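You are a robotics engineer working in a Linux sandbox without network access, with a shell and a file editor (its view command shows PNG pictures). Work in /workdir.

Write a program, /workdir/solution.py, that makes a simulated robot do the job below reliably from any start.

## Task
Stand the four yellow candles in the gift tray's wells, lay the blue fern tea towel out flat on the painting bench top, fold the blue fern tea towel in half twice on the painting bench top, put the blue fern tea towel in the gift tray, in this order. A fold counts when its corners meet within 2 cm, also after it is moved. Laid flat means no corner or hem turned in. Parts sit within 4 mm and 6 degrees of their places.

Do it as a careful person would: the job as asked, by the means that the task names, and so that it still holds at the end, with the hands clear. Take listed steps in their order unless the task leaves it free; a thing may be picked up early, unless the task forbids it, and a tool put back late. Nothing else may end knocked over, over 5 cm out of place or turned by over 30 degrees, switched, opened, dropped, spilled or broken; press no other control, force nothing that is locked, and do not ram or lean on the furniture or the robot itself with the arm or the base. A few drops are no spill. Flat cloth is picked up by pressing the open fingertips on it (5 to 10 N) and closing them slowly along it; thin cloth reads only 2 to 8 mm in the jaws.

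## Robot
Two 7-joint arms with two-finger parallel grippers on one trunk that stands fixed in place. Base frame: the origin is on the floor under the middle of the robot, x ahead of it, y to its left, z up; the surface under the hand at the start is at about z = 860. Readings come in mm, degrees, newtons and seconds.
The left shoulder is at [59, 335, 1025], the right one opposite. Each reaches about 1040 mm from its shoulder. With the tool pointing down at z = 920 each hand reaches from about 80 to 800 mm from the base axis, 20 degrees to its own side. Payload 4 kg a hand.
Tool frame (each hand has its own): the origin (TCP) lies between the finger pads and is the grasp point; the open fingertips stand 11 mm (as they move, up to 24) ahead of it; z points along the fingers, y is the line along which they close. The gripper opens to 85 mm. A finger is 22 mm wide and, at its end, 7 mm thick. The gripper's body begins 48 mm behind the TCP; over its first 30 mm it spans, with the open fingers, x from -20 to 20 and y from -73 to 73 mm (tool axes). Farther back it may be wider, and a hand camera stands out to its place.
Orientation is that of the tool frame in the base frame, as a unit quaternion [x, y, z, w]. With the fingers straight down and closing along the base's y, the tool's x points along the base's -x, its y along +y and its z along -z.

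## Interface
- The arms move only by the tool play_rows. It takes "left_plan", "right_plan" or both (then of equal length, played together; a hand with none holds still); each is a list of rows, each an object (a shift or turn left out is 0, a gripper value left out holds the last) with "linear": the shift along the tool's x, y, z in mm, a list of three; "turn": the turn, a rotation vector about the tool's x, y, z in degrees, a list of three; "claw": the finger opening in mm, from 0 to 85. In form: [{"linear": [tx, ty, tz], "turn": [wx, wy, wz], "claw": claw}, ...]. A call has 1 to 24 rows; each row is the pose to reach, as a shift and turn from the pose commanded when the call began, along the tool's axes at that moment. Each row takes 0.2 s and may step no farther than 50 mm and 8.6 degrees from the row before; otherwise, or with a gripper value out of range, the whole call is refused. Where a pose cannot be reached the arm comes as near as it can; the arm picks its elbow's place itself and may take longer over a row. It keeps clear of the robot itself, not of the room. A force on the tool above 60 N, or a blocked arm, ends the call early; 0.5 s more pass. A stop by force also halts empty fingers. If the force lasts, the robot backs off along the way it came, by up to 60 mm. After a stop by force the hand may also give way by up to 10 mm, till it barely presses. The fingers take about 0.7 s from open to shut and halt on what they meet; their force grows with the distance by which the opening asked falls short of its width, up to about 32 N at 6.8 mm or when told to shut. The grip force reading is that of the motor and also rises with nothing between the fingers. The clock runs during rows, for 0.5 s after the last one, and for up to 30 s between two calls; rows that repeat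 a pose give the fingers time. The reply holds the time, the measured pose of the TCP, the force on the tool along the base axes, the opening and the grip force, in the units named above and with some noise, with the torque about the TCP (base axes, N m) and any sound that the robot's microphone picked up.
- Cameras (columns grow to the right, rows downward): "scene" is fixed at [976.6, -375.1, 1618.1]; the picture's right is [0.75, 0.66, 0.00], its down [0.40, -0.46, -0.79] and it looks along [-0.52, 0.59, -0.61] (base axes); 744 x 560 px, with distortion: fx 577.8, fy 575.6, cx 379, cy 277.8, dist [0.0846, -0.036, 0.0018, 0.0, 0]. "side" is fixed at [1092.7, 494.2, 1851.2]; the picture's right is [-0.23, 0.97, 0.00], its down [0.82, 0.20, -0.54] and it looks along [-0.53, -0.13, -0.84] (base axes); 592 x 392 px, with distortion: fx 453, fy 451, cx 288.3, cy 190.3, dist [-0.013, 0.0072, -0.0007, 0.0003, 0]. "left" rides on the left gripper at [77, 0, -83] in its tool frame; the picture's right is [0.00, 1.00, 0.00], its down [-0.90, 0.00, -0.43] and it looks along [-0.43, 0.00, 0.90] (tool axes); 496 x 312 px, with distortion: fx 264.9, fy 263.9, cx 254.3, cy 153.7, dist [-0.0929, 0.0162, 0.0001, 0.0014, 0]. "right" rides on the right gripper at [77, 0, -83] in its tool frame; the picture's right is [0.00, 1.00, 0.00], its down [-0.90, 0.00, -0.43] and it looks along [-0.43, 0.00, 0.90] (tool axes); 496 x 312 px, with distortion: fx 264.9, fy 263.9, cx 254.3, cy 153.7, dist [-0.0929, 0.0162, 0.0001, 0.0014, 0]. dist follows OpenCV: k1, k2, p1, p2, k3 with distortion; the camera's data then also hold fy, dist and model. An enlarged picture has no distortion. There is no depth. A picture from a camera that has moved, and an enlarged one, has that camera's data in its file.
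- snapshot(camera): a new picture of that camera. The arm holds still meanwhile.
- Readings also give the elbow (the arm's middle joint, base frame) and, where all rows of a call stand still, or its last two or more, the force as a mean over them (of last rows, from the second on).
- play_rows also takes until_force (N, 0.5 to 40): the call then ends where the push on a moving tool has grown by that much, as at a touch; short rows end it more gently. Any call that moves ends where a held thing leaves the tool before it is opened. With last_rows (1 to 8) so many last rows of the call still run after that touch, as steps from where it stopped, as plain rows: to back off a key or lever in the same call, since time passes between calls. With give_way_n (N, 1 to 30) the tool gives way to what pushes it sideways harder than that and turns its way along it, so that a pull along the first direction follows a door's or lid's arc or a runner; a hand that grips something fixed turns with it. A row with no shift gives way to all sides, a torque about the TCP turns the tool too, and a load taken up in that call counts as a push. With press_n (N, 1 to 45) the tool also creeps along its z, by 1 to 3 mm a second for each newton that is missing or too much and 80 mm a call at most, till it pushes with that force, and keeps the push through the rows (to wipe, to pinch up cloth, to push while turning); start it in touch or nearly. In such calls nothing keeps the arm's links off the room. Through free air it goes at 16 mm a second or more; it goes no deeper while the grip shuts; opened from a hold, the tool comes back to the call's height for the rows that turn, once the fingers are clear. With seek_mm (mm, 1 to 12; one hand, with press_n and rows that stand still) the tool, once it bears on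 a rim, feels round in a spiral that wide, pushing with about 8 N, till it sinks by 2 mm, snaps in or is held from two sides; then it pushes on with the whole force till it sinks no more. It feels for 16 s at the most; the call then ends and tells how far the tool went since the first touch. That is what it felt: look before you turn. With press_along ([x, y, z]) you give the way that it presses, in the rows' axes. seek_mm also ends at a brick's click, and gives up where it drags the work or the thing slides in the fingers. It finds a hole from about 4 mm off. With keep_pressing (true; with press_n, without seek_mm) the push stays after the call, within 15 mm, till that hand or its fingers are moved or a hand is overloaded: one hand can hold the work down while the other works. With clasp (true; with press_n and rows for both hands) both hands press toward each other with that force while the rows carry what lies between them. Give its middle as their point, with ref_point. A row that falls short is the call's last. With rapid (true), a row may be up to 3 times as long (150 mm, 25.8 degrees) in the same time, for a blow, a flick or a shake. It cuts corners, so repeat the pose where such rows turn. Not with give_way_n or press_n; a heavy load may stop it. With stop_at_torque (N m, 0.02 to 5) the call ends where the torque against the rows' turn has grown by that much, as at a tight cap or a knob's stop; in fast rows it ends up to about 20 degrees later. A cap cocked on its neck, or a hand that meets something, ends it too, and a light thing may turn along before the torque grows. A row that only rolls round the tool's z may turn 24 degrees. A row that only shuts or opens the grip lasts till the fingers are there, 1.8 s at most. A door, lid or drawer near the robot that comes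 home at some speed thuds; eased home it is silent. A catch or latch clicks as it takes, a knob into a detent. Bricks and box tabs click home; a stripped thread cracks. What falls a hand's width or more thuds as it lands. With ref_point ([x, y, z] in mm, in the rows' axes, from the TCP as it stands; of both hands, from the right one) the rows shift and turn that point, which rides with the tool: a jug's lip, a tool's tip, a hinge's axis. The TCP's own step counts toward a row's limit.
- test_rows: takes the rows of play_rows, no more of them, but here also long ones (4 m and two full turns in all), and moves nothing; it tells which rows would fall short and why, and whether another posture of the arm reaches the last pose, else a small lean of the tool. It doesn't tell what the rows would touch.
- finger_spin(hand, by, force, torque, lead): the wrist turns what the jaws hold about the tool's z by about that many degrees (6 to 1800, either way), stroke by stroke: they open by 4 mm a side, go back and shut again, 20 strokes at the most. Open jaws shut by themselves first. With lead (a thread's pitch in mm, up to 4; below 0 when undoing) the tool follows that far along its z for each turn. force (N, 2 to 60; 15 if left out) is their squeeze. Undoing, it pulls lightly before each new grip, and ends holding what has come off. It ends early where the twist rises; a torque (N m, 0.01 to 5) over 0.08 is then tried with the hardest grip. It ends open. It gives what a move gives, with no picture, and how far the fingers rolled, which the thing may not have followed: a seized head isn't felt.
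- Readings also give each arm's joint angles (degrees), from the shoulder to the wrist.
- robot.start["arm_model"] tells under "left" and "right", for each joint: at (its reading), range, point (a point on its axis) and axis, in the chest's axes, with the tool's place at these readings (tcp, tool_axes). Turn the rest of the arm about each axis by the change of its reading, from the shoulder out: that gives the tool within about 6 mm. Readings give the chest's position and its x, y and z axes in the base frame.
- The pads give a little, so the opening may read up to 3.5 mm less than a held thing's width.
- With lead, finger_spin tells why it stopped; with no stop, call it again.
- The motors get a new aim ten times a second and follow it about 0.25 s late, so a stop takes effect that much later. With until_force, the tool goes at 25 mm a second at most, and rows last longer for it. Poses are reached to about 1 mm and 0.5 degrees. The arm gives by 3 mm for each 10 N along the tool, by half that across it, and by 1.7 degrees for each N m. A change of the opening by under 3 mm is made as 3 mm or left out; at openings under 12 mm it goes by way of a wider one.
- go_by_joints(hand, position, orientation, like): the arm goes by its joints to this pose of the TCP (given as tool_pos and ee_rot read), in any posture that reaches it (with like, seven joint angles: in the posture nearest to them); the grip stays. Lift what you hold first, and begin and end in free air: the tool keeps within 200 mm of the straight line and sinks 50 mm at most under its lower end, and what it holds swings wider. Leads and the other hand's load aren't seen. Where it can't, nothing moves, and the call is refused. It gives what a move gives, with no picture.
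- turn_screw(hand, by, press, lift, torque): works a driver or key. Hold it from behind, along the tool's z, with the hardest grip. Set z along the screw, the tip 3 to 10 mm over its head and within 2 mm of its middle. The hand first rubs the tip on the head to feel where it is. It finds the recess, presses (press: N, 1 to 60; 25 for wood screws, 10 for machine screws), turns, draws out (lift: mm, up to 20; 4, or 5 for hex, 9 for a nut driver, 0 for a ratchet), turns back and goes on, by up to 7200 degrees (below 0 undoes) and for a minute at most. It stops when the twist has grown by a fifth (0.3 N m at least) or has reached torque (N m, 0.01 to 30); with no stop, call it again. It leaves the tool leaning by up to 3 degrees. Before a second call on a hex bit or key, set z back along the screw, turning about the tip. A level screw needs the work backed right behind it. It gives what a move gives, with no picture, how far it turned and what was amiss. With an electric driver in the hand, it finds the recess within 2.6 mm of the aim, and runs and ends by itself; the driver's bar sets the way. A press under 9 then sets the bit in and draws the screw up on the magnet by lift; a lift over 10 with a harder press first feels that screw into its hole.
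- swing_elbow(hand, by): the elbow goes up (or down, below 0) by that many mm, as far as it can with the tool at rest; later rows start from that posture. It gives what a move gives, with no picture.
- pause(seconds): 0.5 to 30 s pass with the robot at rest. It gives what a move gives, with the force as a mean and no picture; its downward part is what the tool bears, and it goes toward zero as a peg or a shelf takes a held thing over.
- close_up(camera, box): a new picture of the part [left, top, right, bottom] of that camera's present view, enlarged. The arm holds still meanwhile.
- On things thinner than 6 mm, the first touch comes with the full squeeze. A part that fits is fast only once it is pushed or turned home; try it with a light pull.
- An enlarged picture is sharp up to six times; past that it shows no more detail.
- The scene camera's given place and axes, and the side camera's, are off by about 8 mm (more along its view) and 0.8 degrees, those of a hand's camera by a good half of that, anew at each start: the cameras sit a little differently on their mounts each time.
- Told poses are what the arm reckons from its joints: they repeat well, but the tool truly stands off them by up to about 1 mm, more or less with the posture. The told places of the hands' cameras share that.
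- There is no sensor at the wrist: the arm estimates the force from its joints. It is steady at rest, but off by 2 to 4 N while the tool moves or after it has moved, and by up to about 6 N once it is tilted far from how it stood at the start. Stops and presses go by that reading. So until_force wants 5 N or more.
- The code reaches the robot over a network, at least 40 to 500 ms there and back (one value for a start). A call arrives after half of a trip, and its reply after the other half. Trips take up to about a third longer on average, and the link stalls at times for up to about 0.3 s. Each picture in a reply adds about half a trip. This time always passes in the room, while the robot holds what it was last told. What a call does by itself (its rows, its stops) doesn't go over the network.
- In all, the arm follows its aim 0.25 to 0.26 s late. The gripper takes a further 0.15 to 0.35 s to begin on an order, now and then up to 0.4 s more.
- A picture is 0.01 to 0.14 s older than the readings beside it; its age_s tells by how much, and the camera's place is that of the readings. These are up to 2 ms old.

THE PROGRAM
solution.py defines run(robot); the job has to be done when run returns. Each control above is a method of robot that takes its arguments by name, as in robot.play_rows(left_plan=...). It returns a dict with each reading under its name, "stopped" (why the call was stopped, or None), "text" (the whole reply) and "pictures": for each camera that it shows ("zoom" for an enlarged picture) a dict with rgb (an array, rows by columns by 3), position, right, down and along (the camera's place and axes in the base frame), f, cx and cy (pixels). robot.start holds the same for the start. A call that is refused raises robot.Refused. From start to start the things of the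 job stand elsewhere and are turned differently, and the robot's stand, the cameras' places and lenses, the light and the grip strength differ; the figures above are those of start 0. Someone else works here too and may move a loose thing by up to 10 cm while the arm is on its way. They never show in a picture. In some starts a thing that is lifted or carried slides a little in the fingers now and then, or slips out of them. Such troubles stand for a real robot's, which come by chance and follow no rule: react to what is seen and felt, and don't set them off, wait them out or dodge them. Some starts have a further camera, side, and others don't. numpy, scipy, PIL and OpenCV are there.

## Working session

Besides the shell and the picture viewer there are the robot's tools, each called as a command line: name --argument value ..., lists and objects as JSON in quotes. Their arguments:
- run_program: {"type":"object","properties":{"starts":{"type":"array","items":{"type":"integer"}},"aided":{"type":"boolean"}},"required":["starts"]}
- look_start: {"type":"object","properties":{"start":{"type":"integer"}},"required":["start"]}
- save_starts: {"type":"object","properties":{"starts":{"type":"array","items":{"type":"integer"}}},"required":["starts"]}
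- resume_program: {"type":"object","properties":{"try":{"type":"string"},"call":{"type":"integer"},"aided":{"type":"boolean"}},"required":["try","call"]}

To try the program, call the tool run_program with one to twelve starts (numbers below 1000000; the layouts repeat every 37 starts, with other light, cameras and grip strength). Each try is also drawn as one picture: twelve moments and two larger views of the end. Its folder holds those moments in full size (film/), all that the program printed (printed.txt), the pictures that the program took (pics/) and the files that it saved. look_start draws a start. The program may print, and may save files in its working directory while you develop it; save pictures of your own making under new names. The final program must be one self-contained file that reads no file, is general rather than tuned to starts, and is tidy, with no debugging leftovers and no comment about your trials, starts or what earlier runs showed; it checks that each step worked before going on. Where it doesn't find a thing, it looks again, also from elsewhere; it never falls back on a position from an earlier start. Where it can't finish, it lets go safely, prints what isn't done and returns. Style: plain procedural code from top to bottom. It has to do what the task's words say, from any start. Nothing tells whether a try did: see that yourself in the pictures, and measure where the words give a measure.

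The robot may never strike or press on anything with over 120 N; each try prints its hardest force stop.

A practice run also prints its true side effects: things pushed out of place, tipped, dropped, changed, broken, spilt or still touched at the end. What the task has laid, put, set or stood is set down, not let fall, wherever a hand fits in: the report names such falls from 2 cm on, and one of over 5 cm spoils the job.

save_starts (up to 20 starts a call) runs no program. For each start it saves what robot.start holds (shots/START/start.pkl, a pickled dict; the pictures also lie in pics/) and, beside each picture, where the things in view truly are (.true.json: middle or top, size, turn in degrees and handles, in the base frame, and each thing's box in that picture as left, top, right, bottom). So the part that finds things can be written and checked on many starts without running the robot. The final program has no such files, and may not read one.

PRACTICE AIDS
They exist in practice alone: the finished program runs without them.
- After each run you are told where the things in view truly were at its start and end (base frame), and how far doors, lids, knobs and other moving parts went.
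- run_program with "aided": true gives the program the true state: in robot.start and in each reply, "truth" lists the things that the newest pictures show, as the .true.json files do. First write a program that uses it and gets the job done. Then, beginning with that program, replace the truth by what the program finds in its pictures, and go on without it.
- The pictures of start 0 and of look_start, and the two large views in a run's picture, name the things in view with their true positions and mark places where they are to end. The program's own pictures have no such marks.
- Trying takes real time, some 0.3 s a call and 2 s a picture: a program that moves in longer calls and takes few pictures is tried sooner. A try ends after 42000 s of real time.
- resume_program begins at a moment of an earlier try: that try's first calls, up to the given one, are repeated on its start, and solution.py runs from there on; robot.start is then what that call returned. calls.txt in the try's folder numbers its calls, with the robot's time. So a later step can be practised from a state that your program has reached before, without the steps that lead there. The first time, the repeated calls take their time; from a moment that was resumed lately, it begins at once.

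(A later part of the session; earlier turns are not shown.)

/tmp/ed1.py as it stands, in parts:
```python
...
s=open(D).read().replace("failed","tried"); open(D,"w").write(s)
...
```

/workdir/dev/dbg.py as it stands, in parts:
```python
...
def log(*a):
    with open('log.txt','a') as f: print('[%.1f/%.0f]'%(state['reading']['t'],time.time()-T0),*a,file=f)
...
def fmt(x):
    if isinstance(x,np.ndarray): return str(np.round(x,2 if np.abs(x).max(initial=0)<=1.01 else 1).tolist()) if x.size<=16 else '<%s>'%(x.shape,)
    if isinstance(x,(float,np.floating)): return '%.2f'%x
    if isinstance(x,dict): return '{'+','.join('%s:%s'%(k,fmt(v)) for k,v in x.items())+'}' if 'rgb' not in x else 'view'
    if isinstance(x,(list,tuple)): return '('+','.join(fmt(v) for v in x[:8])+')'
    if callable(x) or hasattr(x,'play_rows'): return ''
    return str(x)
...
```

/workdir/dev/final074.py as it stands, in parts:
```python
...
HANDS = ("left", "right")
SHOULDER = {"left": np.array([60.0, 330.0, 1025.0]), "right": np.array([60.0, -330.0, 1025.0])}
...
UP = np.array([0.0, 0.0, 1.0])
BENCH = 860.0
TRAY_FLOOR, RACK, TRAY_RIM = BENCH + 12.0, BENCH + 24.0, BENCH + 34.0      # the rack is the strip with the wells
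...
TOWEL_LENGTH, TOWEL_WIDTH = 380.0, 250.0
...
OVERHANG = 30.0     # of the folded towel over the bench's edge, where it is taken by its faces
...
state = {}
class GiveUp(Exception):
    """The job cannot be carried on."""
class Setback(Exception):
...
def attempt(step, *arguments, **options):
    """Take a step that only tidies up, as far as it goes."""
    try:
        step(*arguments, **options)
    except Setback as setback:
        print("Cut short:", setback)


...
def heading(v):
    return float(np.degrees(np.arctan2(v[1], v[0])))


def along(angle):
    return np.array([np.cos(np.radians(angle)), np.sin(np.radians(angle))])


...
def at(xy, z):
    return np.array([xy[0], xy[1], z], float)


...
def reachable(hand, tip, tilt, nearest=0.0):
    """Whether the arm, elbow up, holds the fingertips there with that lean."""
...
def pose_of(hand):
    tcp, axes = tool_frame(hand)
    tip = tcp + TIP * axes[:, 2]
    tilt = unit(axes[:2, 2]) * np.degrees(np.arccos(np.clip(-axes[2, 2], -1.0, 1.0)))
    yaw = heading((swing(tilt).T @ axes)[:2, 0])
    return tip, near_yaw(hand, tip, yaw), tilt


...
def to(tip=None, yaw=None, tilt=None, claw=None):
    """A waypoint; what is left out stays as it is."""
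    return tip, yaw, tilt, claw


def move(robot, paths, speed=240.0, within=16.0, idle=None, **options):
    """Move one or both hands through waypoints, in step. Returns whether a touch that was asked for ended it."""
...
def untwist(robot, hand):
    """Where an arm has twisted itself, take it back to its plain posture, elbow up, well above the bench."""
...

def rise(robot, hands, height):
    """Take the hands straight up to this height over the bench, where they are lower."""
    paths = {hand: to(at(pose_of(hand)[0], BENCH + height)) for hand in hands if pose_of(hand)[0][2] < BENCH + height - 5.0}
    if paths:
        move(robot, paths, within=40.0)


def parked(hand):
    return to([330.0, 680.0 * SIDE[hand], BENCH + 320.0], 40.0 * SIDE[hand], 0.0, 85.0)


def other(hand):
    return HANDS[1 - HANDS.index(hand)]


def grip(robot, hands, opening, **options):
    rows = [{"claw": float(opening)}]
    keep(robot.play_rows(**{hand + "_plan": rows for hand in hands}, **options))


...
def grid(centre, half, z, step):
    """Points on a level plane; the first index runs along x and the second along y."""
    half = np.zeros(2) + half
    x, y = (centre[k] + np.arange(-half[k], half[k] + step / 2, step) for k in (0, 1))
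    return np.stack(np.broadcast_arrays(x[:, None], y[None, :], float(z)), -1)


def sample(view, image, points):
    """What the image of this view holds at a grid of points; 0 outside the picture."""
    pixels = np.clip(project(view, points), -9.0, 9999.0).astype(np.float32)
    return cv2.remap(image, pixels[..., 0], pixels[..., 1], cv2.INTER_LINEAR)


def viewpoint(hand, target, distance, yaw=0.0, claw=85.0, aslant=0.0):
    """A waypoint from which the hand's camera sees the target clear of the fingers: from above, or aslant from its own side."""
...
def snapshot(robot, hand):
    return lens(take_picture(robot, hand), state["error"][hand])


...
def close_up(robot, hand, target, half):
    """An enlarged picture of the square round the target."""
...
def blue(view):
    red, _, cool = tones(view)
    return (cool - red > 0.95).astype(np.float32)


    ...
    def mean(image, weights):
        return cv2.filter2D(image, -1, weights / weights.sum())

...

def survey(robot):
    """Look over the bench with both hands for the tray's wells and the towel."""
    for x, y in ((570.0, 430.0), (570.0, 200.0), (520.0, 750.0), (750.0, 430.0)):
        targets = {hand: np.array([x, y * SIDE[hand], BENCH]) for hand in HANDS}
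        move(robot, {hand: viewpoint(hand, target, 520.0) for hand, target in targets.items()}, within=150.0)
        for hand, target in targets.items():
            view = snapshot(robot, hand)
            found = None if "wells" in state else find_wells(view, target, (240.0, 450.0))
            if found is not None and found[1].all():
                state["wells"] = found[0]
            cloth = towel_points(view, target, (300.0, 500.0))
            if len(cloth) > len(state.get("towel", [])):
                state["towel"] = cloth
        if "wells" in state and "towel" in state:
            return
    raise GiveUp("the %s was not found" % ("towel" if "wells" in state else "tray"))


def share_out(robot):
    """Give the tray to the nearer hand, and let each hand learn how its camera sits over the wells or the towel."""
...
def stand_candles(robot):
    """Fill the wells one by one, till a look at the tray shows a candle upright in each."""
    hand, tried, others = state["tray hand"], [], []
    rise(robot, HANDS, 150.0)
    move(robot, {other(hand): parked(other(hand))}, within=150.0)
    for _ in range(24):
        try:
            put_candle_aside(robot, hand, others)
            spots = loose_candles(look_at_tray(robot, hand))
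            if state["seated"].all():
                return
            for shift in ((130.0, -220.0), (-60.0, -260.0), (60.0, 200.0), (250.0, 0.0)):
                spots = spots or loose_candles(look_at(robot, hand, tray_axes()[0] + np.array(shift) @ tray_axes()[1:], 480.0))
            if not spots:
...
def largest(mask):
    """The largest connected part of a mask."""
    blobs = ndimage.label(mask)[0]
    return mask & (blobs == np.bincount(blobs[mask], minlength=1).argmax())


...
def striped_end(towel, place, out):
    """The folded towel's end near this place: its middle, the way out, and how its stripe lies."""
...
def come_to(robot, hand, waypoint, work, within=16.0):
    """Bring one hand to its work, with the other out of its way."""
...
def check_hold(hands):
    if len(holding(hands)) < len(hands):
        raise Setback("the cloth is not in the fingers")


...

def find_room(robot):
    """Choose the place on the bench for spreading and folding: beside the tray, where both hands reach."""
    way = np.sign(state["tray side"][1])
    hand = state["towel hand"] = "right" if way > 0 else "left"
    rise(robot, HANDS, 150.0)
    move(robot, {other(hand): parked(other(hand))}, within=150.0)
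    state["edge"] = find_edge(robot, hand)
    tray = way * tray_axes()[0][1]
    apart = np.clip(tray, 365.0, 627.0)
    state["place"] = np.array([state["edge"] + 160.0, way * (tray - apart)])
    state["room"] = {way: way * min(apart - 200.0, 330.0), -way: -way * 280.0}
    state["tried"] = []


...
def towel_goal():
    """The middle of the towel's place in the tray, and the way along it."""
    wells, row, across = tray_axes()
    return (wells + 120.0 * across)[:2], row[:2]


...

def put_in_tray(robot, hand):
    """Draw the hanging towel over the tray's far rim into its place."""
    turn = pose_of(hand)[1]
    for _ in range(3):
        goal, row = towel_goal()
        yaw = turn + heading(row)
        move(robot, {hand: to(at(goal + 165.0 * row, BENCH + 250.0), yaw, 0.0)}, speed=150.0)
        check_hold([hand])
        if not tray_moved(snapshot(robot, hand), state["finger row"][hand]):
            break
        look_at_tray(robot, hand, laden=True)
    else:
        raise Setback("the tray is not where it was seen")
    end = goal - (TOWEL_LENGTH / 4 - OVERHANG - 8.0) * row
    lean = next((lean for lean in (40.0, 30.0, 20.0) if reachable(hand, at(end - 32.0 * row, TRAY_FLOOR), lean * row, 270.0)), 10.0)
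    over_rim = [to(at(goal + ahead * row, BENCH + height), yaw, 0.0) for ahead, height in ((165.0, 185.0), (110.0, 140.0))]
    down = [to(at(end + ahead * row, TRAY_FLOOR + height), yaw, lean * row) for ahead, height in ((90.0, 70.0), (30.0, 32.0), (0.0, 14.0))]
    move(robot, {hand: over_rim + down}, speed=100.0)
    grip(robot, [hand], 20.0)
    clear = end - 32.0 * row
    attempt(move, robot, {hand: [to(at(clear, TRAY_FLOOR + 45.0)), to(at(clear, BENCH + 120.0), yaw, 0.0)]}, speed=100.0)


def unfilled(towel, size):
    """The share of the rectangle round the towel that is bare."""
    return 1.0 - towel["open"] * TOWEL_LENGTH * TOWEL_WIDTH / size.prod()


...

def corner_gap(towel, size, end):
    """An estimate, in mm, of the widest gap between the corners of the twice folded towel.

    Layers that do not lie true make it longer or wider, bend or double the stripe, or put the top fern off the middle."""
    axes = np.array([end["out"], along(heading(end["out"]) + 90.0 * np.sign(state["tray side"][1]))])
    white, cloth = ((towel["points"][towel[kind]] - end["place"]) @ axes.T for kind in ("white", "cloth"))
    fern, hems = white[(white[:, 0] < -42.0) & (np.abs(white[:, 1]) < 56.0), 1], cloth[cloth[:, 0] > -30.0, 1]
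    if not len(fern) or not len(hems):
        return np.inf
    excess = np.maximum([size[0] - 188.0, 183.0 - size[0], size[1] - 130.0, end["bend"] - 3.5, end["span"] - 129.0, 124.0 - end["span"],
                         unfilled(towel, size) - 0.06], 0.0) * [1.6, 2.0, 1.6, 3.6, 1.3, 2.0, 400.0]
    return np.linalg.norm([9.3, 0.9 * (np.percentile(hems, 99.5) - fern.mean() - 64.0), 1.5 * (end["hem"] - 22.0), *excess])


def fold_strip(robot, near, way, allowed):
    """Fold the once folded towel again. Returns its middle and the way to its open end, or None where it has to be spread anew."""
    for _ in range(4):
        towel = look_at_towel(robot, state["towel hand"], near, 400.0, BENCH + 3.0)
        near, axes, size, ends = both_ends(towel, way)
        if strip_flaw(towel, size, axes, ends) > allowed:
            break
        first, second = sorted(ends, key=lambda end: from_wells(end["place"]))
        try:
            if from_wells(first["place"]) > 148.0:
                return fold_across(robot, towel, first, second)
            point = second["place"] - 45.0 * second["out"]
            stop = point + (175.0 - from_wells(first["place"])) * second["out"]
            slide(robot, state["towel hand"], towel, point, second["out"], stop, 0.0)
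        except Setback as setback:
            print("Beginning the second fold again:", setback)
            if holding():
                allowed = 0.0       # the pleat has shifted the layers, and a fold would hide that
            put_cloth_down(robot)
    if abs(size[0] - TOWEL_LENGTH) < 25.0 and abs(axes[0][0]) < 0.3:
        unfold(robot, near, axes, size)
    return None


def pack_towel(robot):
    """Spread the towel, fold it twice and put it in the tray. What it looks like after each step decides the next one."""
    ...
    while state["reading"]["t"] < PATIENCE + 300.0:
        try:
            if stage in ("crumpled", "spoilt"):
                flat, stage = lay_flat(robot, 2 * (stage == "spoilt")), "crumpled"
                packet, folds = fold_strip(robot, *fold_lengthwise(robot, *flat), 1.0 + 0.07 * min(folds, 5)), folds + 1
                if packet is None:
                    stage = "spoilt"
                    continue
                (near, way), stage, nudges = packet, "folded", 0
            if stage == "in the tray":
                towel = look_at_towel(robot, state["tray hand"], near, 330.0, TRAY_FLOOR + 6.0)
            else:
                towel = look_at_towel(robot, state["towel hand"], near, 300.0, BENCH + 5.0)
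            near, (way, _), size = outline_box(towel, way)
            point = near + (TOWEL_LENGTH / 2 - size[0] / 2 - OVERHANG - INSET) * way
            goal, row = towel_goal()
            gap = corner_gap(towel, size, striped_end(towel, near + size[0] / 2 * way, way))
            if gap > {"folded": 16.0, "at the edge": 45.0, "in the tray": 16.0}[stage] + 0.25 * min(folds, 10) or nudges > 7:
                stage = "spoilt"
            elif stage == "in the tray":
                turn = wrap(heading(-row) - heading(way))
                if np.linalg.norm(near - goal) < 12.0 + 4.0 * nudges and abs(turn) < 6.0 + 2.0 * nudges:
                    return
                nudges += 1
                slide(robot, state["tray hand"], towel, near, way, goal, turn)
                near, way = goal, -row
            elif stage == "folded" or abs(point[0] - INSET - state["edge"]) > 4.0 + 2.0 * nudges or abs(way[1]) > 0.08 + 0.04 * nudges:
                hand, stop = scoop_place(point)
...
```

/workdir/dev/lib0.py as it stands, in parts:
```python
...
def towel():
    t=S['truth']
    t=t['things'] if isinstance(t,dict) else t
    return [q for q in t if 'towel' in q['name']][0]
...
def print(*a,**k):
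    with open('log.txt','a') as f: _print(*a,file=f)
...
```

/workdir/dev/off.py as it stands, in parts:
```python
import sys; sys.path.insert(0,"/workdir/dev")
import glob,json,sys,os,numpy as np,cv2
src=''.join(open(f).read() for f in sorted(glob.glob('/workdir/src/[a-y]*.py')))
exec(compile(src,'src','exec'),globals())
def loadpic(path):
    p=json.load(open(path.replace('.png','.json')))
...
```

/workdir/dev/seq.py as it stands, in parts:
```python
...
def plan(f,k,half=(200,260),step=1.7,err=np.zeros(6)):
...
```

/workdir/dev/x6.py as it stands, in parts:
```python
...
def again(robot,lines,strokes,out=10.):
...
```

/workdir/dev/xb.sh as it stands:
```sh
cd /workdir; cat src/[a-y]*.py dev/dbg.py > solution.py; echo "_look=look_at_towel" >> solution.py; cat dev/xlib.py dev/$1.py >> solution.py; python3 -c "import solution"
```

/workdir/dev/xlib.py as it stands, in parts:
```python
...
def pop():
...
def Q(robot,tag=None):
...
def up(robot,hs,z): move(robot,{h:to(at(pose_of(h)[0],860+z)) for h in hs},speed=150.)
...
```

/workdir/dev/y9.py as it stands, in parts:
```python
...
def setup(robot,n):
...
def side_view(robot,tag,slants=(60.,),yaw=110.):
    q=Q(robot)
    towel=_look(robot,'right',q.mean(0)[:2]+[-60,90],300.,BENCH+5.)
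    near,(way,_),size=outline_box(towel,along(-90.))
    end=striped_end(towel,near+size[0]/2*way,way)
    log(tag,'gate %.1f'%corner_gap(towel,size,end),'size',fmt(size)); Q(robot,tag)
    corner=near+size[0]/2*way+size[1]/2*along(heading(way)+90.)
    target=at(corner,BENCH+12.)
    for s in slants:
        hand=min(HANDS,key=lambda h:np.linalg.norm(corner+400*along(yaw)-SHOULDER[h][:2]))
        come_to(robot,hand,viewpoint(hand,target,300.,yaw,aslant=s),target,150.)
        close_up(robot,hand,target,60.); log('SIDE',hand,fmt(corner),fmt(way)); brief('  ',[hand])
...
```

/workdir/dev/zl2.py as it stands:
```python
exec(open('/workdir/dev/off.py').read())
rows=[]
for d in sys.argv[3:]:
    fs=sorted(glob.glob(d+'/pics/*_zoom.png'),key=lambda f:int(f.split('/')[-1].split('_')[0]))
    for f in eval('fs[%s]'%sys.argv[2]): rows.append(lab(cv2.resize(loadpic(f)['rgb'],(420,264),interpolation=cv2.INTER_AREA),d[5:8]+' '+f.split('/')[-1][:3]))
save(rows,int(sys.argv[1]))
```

```bash
cd /workdir; sed -n '/DO fold_lengthwise/,/pairs/p' runs/068_start154/log.txt | head -22 | cut -c1-200; cat > dev/y10.py <<'E'
import glob,re,ast,numpy as np,sys
R=[]
for d in sorted(glob.glob('runs/068_*')+glob.glob('runs/050_*')+glob.glob('runs/043_*')):
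    try: T=open(d+'/log.txt').read()
    except: continue
    m=re.search(r'room (\[.*\])',T)
    if not m: continue
    edge=ast.literal_eval(m.group(1))[0]-160
    parts=T.split('DO fold_lengthwise')
    for pre,p in zip(parts,parts[1:]):
        Qs=re.findall(r'corners (\[\[.*\]\])',pre)
        cn=re.findall(r'corner_near -> (\[.*\])',p)[:2]; q=re.search(r'corners (\[\[.*\]\])',p); sh=re.search(r'shut (.*)',p); sf=re.search(r'strip_flaw -> (.*)',p)
        if len(cn)<2 or not q or not Qs: continue
        q0=np.array(ast.literal_eval(Qs[-1]),float); q=np.array(ast.literal_eval(q.group(1)),float); cn=np.array([ast.literal_eval(c) for c in cn])
        o=np.argsort(-q0[:,1]); L=sorted(o[:2],key=lambda i:q0[i,0]); Rr=sorted(o[2:],key=lambda i:q0[i,0])
        far0=q0[[L[1],Rr[1]],0]; plan=far0-max(far0.min()-edge-165,12)
        gaps=[float(x) for x in re.findall(r'gap ([\d.]+)',sh.group(1))]; gf=[float(x) for x in re.findall(r'gf ([\d.]+)',sh.group(1))]
        over=[q[s[0],0]-q[s[1],0] for s in (L,Rr)]
        fl=q[[L[1],Rr[1]],0]
        print(d[5:8],d[-3:],'drag %3.0f'%(far0-plan)[0],'gaps',gaps,'seen-plan',(cn[:,0]-plan).round(),'true-plan',(fl-plan).round(),'over',np.round(over),'dy',[q[s[0],1]-q[s[1],1] for s in (L,Rr)],sf and sf.group(1)[:5])
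        for k in (0,1): R.append((cn[k,0]-plan[k],fl[k]-plan[k],over[k],gaps[k]))
R=np.array(R); R=R[np.abs(R[:,2])<35]; print(len(R),R.mean(0),R.std(0)); print(np.corrcoef(R.T).round(2))
E
python3 dev/y10.py
```

```text
[639.7/2118] DO fold_lengthwise
[639.7/2118] pinch {left:([394.6, 62.1],96.94),right:([434.2, -263.3],-83.06)}
[651.8/2212]   shut l z2 gap 2.8 gf 9 F[3, -2, 9] r z1 gap 3.2 gf 10 F[-1, 2, 9]
[654.6/2238] draw_taut -> 334.18
[657.4/2270]   seen [([524, 94], 1.0)]
[657.4/2270] corner_near -> [524.4, 94.4]
[657.4/2278]   seen [([559, -274], 1.0)]
[657.4/2278] corner_near -> [558.8, -273.8]
[674.1/2375] SEE area 0.496 right [-3.7, -3.5, 4.3, -0.0, 0.9, 0.2] level 863.0
[674.1/2375] corners [[531, 91, 868], [531, 92, 861], [561, -274, 861], [556, -272, 875]] open 0.5 top 877.0
[674.1/2375]   pairs 7 15
[1126.4/4476] DO fold_lengthwise
[1126.4/4476] pinch {left:([402.2, 87.9],90.76),right:([406.6, -241.4],-89.24)}
[1136.4/4502] STOP stopped in row 4 (left hand): the held thing left the tool; the commanded pose is now the 
[1136.4/4502]   shut l z2 gap 2.4 gf 34 F[0, 0, 1] r z2 gap 2.8 gf 10 F[0, 1, 2]
[1138.9/4520] draw_taut -> 331.65
[1141.7/4541]   seen [([527, 96], 0.98)]
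[1141.7/4541] corner_near -> [526.6, 96.1]
[1141.7/4547]   seen [([517, -268], 1.0)]
[1141.7/4547] corner_near -> [517.2, -267.9]
[1158.8/4618] SEE area 0.495 right [-3.7, -3.5, 4.3, -0.0, 0.9, 0.2] level 863.0
[1158.8/4618] corners [[528, 99, 877], [530, 96, 870], [524, -269, 862], [534, -265, 867]] open 0.49 top 878.0
043 t58 drag 116 gaps [1.9, 2.4] seen-plan [11. 16.] true-plan [10. 14.] over [ 0. -1.] dy [np.float64(-18.0), np.float64(1.0)] 0.90
043 t59 drag 126 gaps [3.1, 2.5] seen-plan [11. 13.] true-plan [12. 17.] over [ 6. -1.] dy [np.float64(-2.0), np.float64(2.0)] 0.70
043 t60 drag 130 gaps [2.4, 2.4] seen-plan [  9. -16.] true-plan [-2. 14.] over [ 28. -52.] dy [np.float64(0.0), np.float64(12.0)] 4.23
043 t61 drag 125 gaps [2.4, 2.4] seen-plan [ 6. 13.] true-plan [ 5. 14.] over [ 9. -4.] dy [np.float64(0.0), np.float64(-4.0)] 0.81
043 t62 drag 129 gaps [2.4, 3.3] seen-plan [17. 11.] true-plan [17.  7.] over [-4. 23.] dy [np.float64(-4.0), np.float64(8.0)] 0.81
043 t63 drag 126 gaps [2.4, 2.7] seen-plan [13. 11.] true-plan [10. 10.] over [  5. -13.] dy [np.float64(0.0), np.float64(-2.0)] 0.58
043 t64 drag 128 gaps [2.8, 2.4] seen-plan [12. -1.] true-plan [ 7. 22.] over [-15. -60.] dy [np.float64(-2.0), np.float64(24.0)] 2.45
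043 t64 drag 119 gaps [2.4, 2.4] seen-plan [10.  5.] true-plan [8. 5.] over [  4. -14.] dy [np.float64(-3.0), np.float64(4.0)] 0.97
043 t65 drag 126 gaps [2.4, 2.7] seen-plan [10. 11.] true-plan [24. 14.] over [-4. 18.] dy [np.float64(-4.0), np.float64(8.0)] 1.29
043 t65 drag 129 gaps [3.5, 2.7] seen-plan [18. 10.] true-plan [13. 18.] over [ -3. -14.] dy [np.float64(-2.0), np.float64(0.0)] 0.82
043 t66 drag 122 gaps [1.9, 2.9] seen-plan [11. 14.] true-plan [11. 13.] over [  1. -10.] dy [np.float64(-4.0), np.float64(7.0)] 0.38
043 t67 drag 124 gaps [2.3, 2.3] seen-plan [14. -4.] true-plan [63. -4.] over [-3.  3.] dy [np.float64(1.0), np.float64(20.0)] 1.08
043 t67 drag 105 gaps [2.3, 6.1] seen-plan [15.  1.] true-plan [13.  8.] over [ 3. -5.] dy [np.float64(4.0), np.float64(18.0)] 1.04
043 t74 drag 125 gaps [2.2, 2.5] seen-plan [-3.  7.] true-plan [4. 7.] over [32. -1.] dy [np.float64(-19.0), np.float64(6.0)] 2.52
043 t74 drag 123 gaps [2.5, 2.5] seen-plan [23.  9.] true-plan [12. 19.] over [  7. -33.] dy [np.float64(-8.0), np.float64(4.0)] 0.85
043 t75 drag 126 gaps [2.3, 2.3] seen-plan [ 7. 10.] true-plan [12.  8.] over [-7. 11.] dy [np.float64(11.0), np.float64(4.0)] 1.60
043 t75 drag 128 gaps [2.3, 2.9] seen-plan [-0. 11.] true-plan [10. 10.] over [-3. 17.] dy [np.float64(7.0), np.float64(6.0)] 1.10
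050 100 drag 126 gaps [2.8, 3.2] seen-plan [11. 15.] true-plan [11. 14.] over [-1. -1.] dy [np.float64(4.0), np.float64(2.0)] 0.31
050 100 drag 113 gaps [2.4, 2.8] seen-plan [13. 12.] true-plan [23. 13.] over [-10. -18.] dy [np.float64(2.0), np.float64(16.0)] 0.53
050 100 drag 132 gaps [2.4, 2.8] seen-plan [10. -4.] true-plan [13. 15.] over [-16. -15.] dy [np.float64(6.0), np.float64(12.0)] 1.41
050 100 drag 126 gaps [2.8, 2.4] seen-plan [ 8. -6.] true-plan [ 8. -3.] over [-5. 15.] dy [np.float64(-3.0), np.float64(6.0)] 0.46
050 101 drag 121 gaps [2.7, 2.3] seen-plan [-3.  6.] true-plan [0. 6.] over [7. 2.] dy [np.float64(-2.0), np.float64(7.0)] 1.22
050 101 drag 124 gaps [2.7, 2.3] seen-plan [15.  8.] true-plan [25.  8.] over [8. 4.] dy [np.float64(-10.0), np.float64(5.0)] 1.20
050 101 drag 145 gaps [3.6, 1.7] seen-plan [12. 24.] true-plan [28. 20.] over [-16.  -9.] dy [np.float64(2.0), np.float64(-5.0)] 0.69
050 103 drag 126 gaps [4.1, 4.3] seen-plan [32. 15.] true-plan [25. 16.] over [ -6. -10.] dy [np.float64(2.0), np.float64(14.0)] 0.53
050 104 drag 123 gaps [2.1, 2.7] seen-plan [11. 13.] true-plan [12. 10.] over [23.  6.] dy [np.float64(-12.0), np.float64(11.0)] 0.93
050 106 drag 125 gaps [2.5, 2.5] seen-plan [10. 14.] true-plan [ 6. 11.] over [6. 0.] dy [np.float64(-4.0), np.float64(-3.0)] 0.81
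050 106 drag 127 gaps [2.9, 2.5] seen-plan [15.  9.] true-plan [13.  8.] over [-1.  0.] dy [np.float64(-1.0), np.float64(-7.0)] 0.56
050 107 drag 119 gaps [2.3, 2.3] seen-plan [0. 9.] true-plan [62. -2.] over [-24.   0.] dy [np.float64(5.0), np.float64(1.0)] 0.64
050 107 drag 127 gaps [2.3, 3.2] seen-plan [ 9. 14.] true-plan [17. 15.] over [ 1. -2.] dy [np.float64(3.0), np.float64(2.0)] 0.82
050 109 drag 128 gaps [2.8, 2.0] seen-plan [ 9. 25.] true-plan [10. 22.] over [-4. -1.] dy [np.float64(4.0), np.float64(1.0)] 0.36
050 109 drag 120 gaps [3.2, 2.8] seen-plan [ 5. 15.] true-plan [ 0. 30.] over [4. 6.] dy [np.float64(4.0), np.float64(8.0)] 0.90
050 109 drag 136 gaps [2.8, 3.2] seen-plan [ 7. 20.] true-plan [24. 16.] over [-19.   0.] dy [np.float64(2.0), np.float64(2.0)] 0.64
050 112 drag 129 gaps [2.4, 3.2] seen-plan [ 6. 11.] true-plan [8. 9.] over [0. 5.] dy [np.float64(3.0), np.float64(-3.0)] 0.95
050 112 drag 107 gaps [3.2, 4.0] seen-plan [-6.  8.] true-plan [5. 5.] over [-2. 24.] dy [np.float64(-13.0), np.float64(6.0)] 1.24
050 115 drag 117 gaps [2.5, 2.9] seen-plan [12. 10.] true-plan [15. 10.] over [-5.  1.] dy [np.float64(3.0), np.float64(-4.0)] 0.72
050 115 drag 113 gaps [10.1, 2.5] seen-plan [24. 13.] true-plan [26. 16.] over [-9. -4.] dy [np.float64(-7.0), np.float64(-8.0)] 0.30
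050 116 drag 122 gaps [9.6, 2.4] seen-plan [13. 14.] true-plan [13. 13.] over [2. 1.] dy [np.float64(0.0), np.float64(3.0)] 0.65
050 116 drag 125 gaps [2.4, 2.4] seen-plan [16.  7.] true-plan [13. 11.] over [-2.  0.] dy [np.float64(-1.0), np.float64(-1.0)] 0.32
050 118 drag 120 gaps [3.6, 2.3] seen-plan [ 8. 12.] true-plan [ 8. 12.] over [ -1. -11.] dy [np.float64(-1.0), np.float64(12.0)] 0.43
050 118 drag 125 gaps [3.6, 2.9] seen-plan [3. 0.] true-plan [9. 1.] over [-5. -3.] dy [np.float64(6.0), np.float64(17.0)] 0.73
050 118 drag 112 gaps [2.3, 2.9] seen-plan [ 8. 14.] true-plan [ 8. 14.] over [-2. -5.] dy [np.float64(4.0), np.float64(13.0)] 0.92
068 150 drag 121 gaps [2.8, 2.4] seen-plan [11. 12.] true-plan [10. 12.] over [ 2. -4.] dy [np.float64(-1.0), np.float64(1.0)] 0.64
068 154 drag 118 gaps [2.8, 3.2] seen-plan [10.  9.] true-plan [17. 11.] over [ 0. -5.] dy [np.float64(-1.0), np.float64(2.0)] 0.63
068 154 drag 123 gaps [2.4, 2.8] seen-plan [12. -3.] true-plan [16.  4.] over [-2. 10.] dy [np.float64(3.0), np.float64(4.0)] 0.87
068 156 drag 122 gaps [11.2, 2.5] seen-plan [18. 14.] true-plan [31. 10.] over [-4. -1.] dy [np.float64(-1.0), np.float64(0.0)] 0.41
068 159 drag 127 gaps [3.9, 2.3] seen-plan [9. 5.] true-plan [13.  6.] over [-7. -1.] dy [np.float64(-3.0), np.float64(-4.0)] 0.54
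068 161 drag 122 gaps [4.0, 3.1] seen-plan [ 7. 10.] true-plan [27.  9.] over [2. 2.] dy [np.float64(-10.0), np.float64(3.0)] 1.31
068 161 drag 115 gaps [2.5, 2.5] seen-plan [10. 15.] true-plan [10. 14.] over [-1.  2.] dy [np.float64(1.0), np.float64(-2.0)] 0.67
068 161 drag 115 gaps [2.5, 2.5] seen-plan [12. 18.] true-plan [15. 16.] over [-5.  1.] dy [np.float64(-4.0), np.float64(0.0)] 0.32
068 161 drag 121 gaps [2.5, 2.5] seen-plan [12. 11.] true-plan [17. 41.] over [-2. -2.] dy [np.float64(-14.0), np.float64(-7.0)] 0.28
068 161 drag 127 gaps [3.1, 1.9] seen-plan [-2.  6.] true-plan [9. 8.] over [8. 1.] dy [np.float64(-9.0), np.float64(-3.0)] 0.96
068 163 drag 126 gaps [1.9, 2.3] seen-plan [19. 12.] true-plan [11. 14.] over [ -3. -12.] dy [np.float64(1.0), np.float64(7.0)] 0.32
068 163 drag 100 gaps [1.5, 2.7] seen-plan [20. -7.] true-plan [9. 8.] over [2. 0.] dy [np.float64(3.0), np.float64(4.0)] 0.48
068 163 drag 114 gaps [2.3, 2.3] seen-plan [12. 19.] true-plan [12. 20.] over [-2. 20.] dy [np.float64(1.0), np.float64(6.0)] 0.73
068 165 drag 134 gaps [2.4, 2.4] seen-plan [11.  2.] true-plan [13.  7.] over [-4. -1.] dy [np.float64(2.0), np.float64(-3.0)] 0.38
068 165 drag 111 gaps [2.1, 2.4] seen-plan [10.  5.] true-plan [16.  6.] over [-10.   3.] dy [np.float64(-6.0), np.float64(-2.0)] 0.67
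068 165 drag 119 gaps [2.4, 3.1] seen-plan [10.  2.] true-plan [8. 8.] over [  0. -11.] dy [np.float64(0.0), np.float64(10.0)] 0.86
068 167 drag 127 gaps [2.4, 2.4] seen-plan [11.  8.] true-plan [11.  8.] over [-2. -1.] dy [np.float64(-2.0), np.float64(1.0)] 0.41
068 170 drag 123 gaps [2.3, 2.3] seen-plan [12.  4.] true-plan [14.  3.] over [-3.  1.] dy [np.float64(-4.0), np.float64(-1.0)] 0.74
068 175 drag 110 gaps [2.4, 2.4] seen-plan [12.  7.] true-plan [14. 13.] over [ 2. -6.] dy [np.float64(-2.0), np.float64(-1.0)] 0.73
068 179 drag 125 gaps [2.4, 2.4] seen-plan [ 6. 12.] true-plan [ 4. 10.] over [ 1. -3.] dy [np.float64(4.0), np.float64(3.0)] 0.46
068 179 drag 127 gaps [2.7, 2.4] seen-plan [5. 6.] true-plan [ 3. 29.] over [-3. -8.] dy [np.float64(0.0), np.float64(1.0)] 0.61
068 182 drag 126 gaps [2.4, 2.4] seen-plan [13.  8.] true-plan [12.  8.] over [-4. -3.] dy [np.float64(0.0), np.float64(-4.0)] 0.45
068 182 drag 122 gaps [1.7, 2.0] seen-plan [27. 28.] true-plan [22. 26.] over [ -7. -13.] dy [np.float64(1.0), np.float64(1.0)] 0.73
128 [10.32421875 13.009375   -1.0390625   2.81640625] [6.65097204 9.47712243 9.3126278  1.2941441 ]
[[ 1.    0.38 -0.12  0.11]
 [ 0.38  1.   -0.37  0.14]
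 [-0.12 -0.37  1.   -0.05]
 [ 0.11  0.14 -0.05  1.  ]]
```

```bash
cd /workdir; cat dev/ed.py; cp -r src dev/src074; cat > /tmp/e.py <<'E'
exec(open('/workdir/dev/ed.py').read())
import glob
def where(s):
    fs=[f for f in sorted(glob.glob('/workdir/src/[a-y]*.py')) if s in open(f).read()]
    assert len(fs)==1,(s,fs); return fs[0]
def rep(a,b):
    f=where(a); t=open(f).read(); assert t.count(a)==1,a; open(f,'w').write(t.replace(a,b))
rep('''def rise(robot, hands, height):''','''def persist(step, robot):
    """Take a step that only looks round. Where an arm falls short in it, untwist both and begin again."""
    for _ in range(2):
        try:
            return step(robot)
        except Setback as setback:
            print("Looking round again:", setback)
            for hand in HANDS:
                attempt(untwist, robot, hand)
    return step(robot)


def rise(robot, hands, height):''')
rep('''        for hand, target in targets.items():
            view = snapshot(robot, hand)
''','''        for hand, target in targets.items():
            untwist(robot, hand)
            view = snapshot(robot, hand)
''')
rep('''    rise(robot, HANDS, 150.0)
    move(robot, {other(hand): parked(other(hand))}, within=150.0)
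    for _ in range(24):''','''    attempt(rise, robot, HANDS, 150.0)
    attempt(move, robot, {other(hand): parked(other(hand))}, within=150.0)
    for _ in range(24):''')
rep('''        survey(robot)
        share_out(robot)
''','''        persist(survey, robot)
        persist(share_out, robot)
''')
rep('''        find_room(robot)
''','''        persist(find_room, robot)
''')
rep('''def put_in_tray(robot, hand):''','''def set_down(robot, hand, goal, way, yaw, floor):
    """Lay the hanging towel on this floor with its middle at the goal, drawing it against this way, and let go."""
    end = goal - (TOWEL_LENGTH / 4 - OVERHANG - 8.0) * way
    lean = next((lean for lean in (40.0, 30.0, 20.0) if reachable(hand, at(end - 32.0 * way, floor), lean * way, 270.0)), 10.0)
    trail = [to(at(goal + ahead * way, floor + height), yaw, 0.0) for ahead, height in ((165.0, 173.0), (110.0, 128.0))]
    down = [to(at(end + ahead * way, floor + height), yaw, lean * way) for ahead, height in ((90.0, 70.0), (30.0, 32.0), (0.0, 14.0))]
    move(robot, {hand: trail + down}, speed=100.0)
    grip(robot, [hand], 20.0)
    clear = end - 32.0 * way
    attempt(move, robot, {hand: [to(at(clear, floor + 45.0)), to(at(clear, BENCH + 120.0), yaw, 0.0)]}, speed=100.0)


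def turn_over(robot, hand):
    """Turn the hanging towel round, and lay it on the bench with its other side up. Returns its middle."""
    tip, yaw, _ = pose_of(hand)
    goal = np.array([state["edge"] + 115.0, tip[1]])
    move(robot, {hand: to(at(goal + [165.0, 0.0], BENCH + 250.0), yaw + 180.0, 0.0)}, speed=150.0)
    check_hold([hand])
    set_down(robot, hand, goal, along(0.0), yaw + 180.0, BENCH)
    return goal


def put_in_tray(robot, hand):''')
f=where('def put_in_tray'); t=open(f).read()
a=t.index("    end = goal - (TOWEL_LENGTH / 4 - OVERHANG - 8.0) * row"); b=t.index("\n\ndef unfilled")
open(f,'w').write(t[:a]+"    set_down(robot, hand, goal, row, yaw, TRAY_FLOOR)\n"+t[b:])
rep('''def corner_gap(towel, size, end):
    """An estimate, in mm, of the widest gap between the corners of the twice folded towel.
''','''def corner_gap(towel, size, end, hem_side):
    """An estimate, in mm, of the widest gap between the corners of the twice folded towel, whose long hems are at that angle.
''')
rep('''along(heading(end["out"]) + 90.0 * np.sign(state["tray side"][1]))])''','''along(heading(end["out"]) + hem_side)])''')
rep('''def fold_strip(robot, near, way, allowed):''','''def corner_height(robot, middle, size, way, hem_side):
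    """How high the folded towel's corners stand, by their outline in a slanting view across it."""
    sides = [way, along(heading(way) + hem_side)]
    corner = at(middle + size / 2 @ sides, BENCH)
    beside, beyond = sorted(sides, key=lambda side: abs(side[1]))
    hand = min(HANDS, key=lambda hand: np.linalg.norm(corner[:2] - 400.0 * beyond - SHOULDER[hand][:2]))
    target = corner + 12.0 * UP
    come_to(robot, hand, viewpoint(hand, target, 300.0, heading(-beyond), aslant=64.0), target, 150.0)
    view = close_up(robot, hand, target, 60.0)
    upright = grid((-2.0, 20.0), (20.0, 25.0), 0.0, 0.5)
    cloth = sample(view, blue(view), corner + upright @ [at(beside, 0.0), UP, UP]) > 0.5
    return upright[largest(cloth), 1].max(initial=0.0)


def fold_strip(robot, near, way, allowed):''')
rep('''                (near, way), stage, nudges = packet, "folded", 0
''','''                (near, way), stage, nudges = packet, "folded", 0
                hem_side, turned = 90.0 * np.sign(state["tray side"][1]), False
''')
rep('''            gap = corner_gap(towel, size, striped_end(towel, near + size[0] / 2 * way, way))
            if gap > {"folded": 16.0, "at the edge": 45.0, "in the tray": 16.0}[stage] + 0.25 * min(folds, 10) or nudges > 7:
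                stage = "spoilt"
''','''            gap = corner_gap(towel, size, striped_end(towel, near + size[0] / 2 * way, way), hem_side)
            true = gap < (45.0 if stage == "at the edge" else 16.0) + 0.25 * min(folds, 10)
            if true and stage == "folded":
                raised = np.hypot(gap, corner_height(robot, near, size, way, hem_side)) > 20.5 + 0.25 * min(folds, 10)
            if not true or raised and turned or nudges > 7:
                stage = "spoilt"
''')
rep('''                put_in_tray(robot, hand)
                near, way, stage, nudges = towel_goal()[0], -towel_goal()[1], "in the tray", 0
''','''                if raised:      # a corner that stands up lies flat once it is at the bottom
                    near, stage, nudges, hem_side, turned = turn_over(robot, hand), "folded", 0, -hem_side, True
                else:
                    put_in_tray(robot, hand)
                    near, way, stage, nudges = towel_goal()[0], -towel_goal()[1], "in the tray", 0
''')
E
python3 /tmp/e.py && cat src/[a-y]*.py > /tmp/s.py && python3 -m py_compile /tmp/s.py; cat >> dev/y9.py <<'E'
class Enough(Exception): pass
def pk(robot,n,force):
    global lay_flat,fold_lengthwise,corner_height,corner_gap,look_at_towel,put_in_tray
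    setup(robot,n); q=Q(robot,'strip'); calls=[0]; state['towel']=q
    def lay_flat(*a):
        calls[0]+=1
        if calls[0]>1: raise GiveUp('spoilt')
        return ()
    fold_lengthwise=lambda r:(q.mean(0)[:2]-[60,0],along(90.))
    _h,_g,_l=corner_height,corner_gap,look_at_towel
    def corner_height(*a):
        h=_h(*a); log('height %.1f'%h); return force.pop(0) if force else h
    def corner_gap(*a):
        g=_g(*a); log('gap %.1f'%g,fmt(a[1]),fmt(a[2])); return min(g,12.)
    def look_at_towel(*a):
        t=_l(*a); Q(robot,'look'); return t
    pack_towel(robot)
E
sed -i 's/corner_gap(towel,size,end)/corner_gap(towel,size,end,90.)/' dev/y9.py; sh dev/xb.sh y9; echo "pk(robot,279,[30.,5.])" > dev/queue.txt
```

```text
A,B,C,D,E,F=['/workdir/src/'+n+'.py' for n in ('a_motion','b_camera','c_see','d_candles','e_cloth','f_towel')]
def sub(f,a,b):
    s=open(f).read(); assert s.count(a)==1,(f,s.count(a),a[:60]); open(f,'w').write(s.replace(a,b))
def cut(f,start,end,new):
    s=open(f).read(); i=s.index(start); j=s.index(end,i) if end else len(s); open(f,'w').write(s[:i]+new+s[j:])
```

resume_program --try "074_start279" --call 233 --aided true

```text
start 279: the program ran to its end; ended at 662 s after 89 calls; force stops 0; side effects: none; picture: runs/081_start279/film.png
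truly, at the start (base frame, mm): beeswax votive middle [447.0, 295.0, 898.0], turned -90.0 degrees; beeswax votive middle [512.0, 295.0, 898.0], turned -90.0 degrees; beeswax votive middle [612.0, 216.0, 877.0], turned -1.0 degrees; beeswax votive middle [722.0, 298.0, 878.0], turned -91.0 degrees; blue fern tea towel middle [540.0, -265.0, 882.0], its own corners [[434.0, -351.0, 862.0], [562.0, -302.0, 861.0], [668.0, -229.0, 864.0], [456.0, -228.0, 861.0]], 27% lying open; painting bench top top [840.0, 350.0, 860.0], turned -90.0 degrees; gift tray top [545.0, 497.0, 872.0], turned -90.0 degrees; gift parts board middle [545.0, 430.0, 864.0], turned -90.0 degrees; gift tray middle [545.0, 470.0, 881.0], turned -90.0 degrees; glass muller middle [830.0, -150.0, 910.0], turned 90.0 degrees
truly, at the end (base frame, mm): beeswax votive middle [459.0, 378.0, 902.0], turned -90.0 degrees; beeswax votive middle [517.0, 379.0, 902.0], turned -96.0 degrees; beeswax votive middle [631.0, 378.0, 902.0], turned 119.0 degrees; beeswax votive middle [575.0, 379.0, 902.0], turned -9.0 degrees; blue fern tea towel middle [545.0, 501.0, 876.0], its own corners [[464.0, 561.0, 883.0], [466.0, 562.0, 881.0], [449.0, 563.0, 875.0], [452.0, 563.0, 873.0]], 26% lying open; painting bench top top [840.0, 350.0, 860.0], turned -90.0 degrees; gift tray top [545.0, 498.0, 872.0], turned -90.0 degrees; gift tray middle [545.0, 471.0, 881.0], turned -90.0 degrees; gift parts board middle [545.0, 430.0, 864.0], turned -90.0 degrees; wide priming brush middle [811.0, 550.0, 866.0], turned -92.0 degrees; blue handled flat brush middle [811.0, 621.0, 866.0], turned -87.0 degrees; wooden palette middle [780.0, -330.0, 862.0], turned -86.0 degrees; glass muller middle [830.0, -150.0, 910.0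], turned 90.0 degrees; red filbert brush middle [820.0, 691.0, 865.0], turned -90.0 degrees
```

```bash
cd /workdir; cat runs/081*/log.txt | cut -c1-200; python3 dev/zl2.py 3 '1:' runs/081*
```

```text
[472.5/8] EXP pk(robot,279,[30.,5.])
[472.5/11] strip [[580, -189, 862], [579, -175, 864], [576, 189, 864], [580, 187, 864]] top 876.0 spread 378
[474.8/20] look [[580, -189, 862], [579, -175, 864], [576, 189, 864], [580, 187, 864]] top 876.0 spread 378
[514.6/167] look [[577, -171, 861], [579, -164, 862], [583, -177, 867], [586, -171, 871]] top 880.0 spread 14
[514.6/167] gap 26.0 [194.1, 135.8] {place:[520.4, -182.4],out:[0.07, -1.0],bend:8.28,span:135.19,hem:26.17}
[524.1/179] height 11.0
[551.1/267] look [[379, -193, 847], [383, -195, 854], [369, -199, 855], [374, -202, 862]] top 878.0 spread 18
[551.1/267] gap 18.9 [190.8, 134.3] {place:[371.1, -136.5],out:[-1.0, -0.01],bend:6.95,span:133.74,hem:21.31}
[593.9/444] look [[431, -76, 871], [435, -75, 869], [418, -74, 863], [421, -73, 861]] top 878.0 spread 18
[593.9/444] gap 22.7 [191.2, 131.2] {place:[417.1, -138.4],out:[-1.0, 0.0],bend:3.92,span:126.27,hem:34.79}
[599.4/453] height 9.0
[622.4/508] look [[384, -74, 869], [387, -74, 867], [375, -72, 848], [378, -72, 848]] top 878.0 spread 23
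[622.4/508] gap 11.9 [185.0, 131.2] {place:[384.0, -137.1],out:[-1.0, 0.0],bend:3.18,span:127.50,hem:20.58}
[660.6/671] look [[464, 561, 883], [466, 562, 881], [449, 563, 875], [452, 563, 873]] top 891.0 spread 18
[660.6/671] gap 25.0 [191.9, 132.6] {place:[446.4, 500.0],out:[-1.0, 0.02],bend:4.20,span:127.66,hem:35.97}
```

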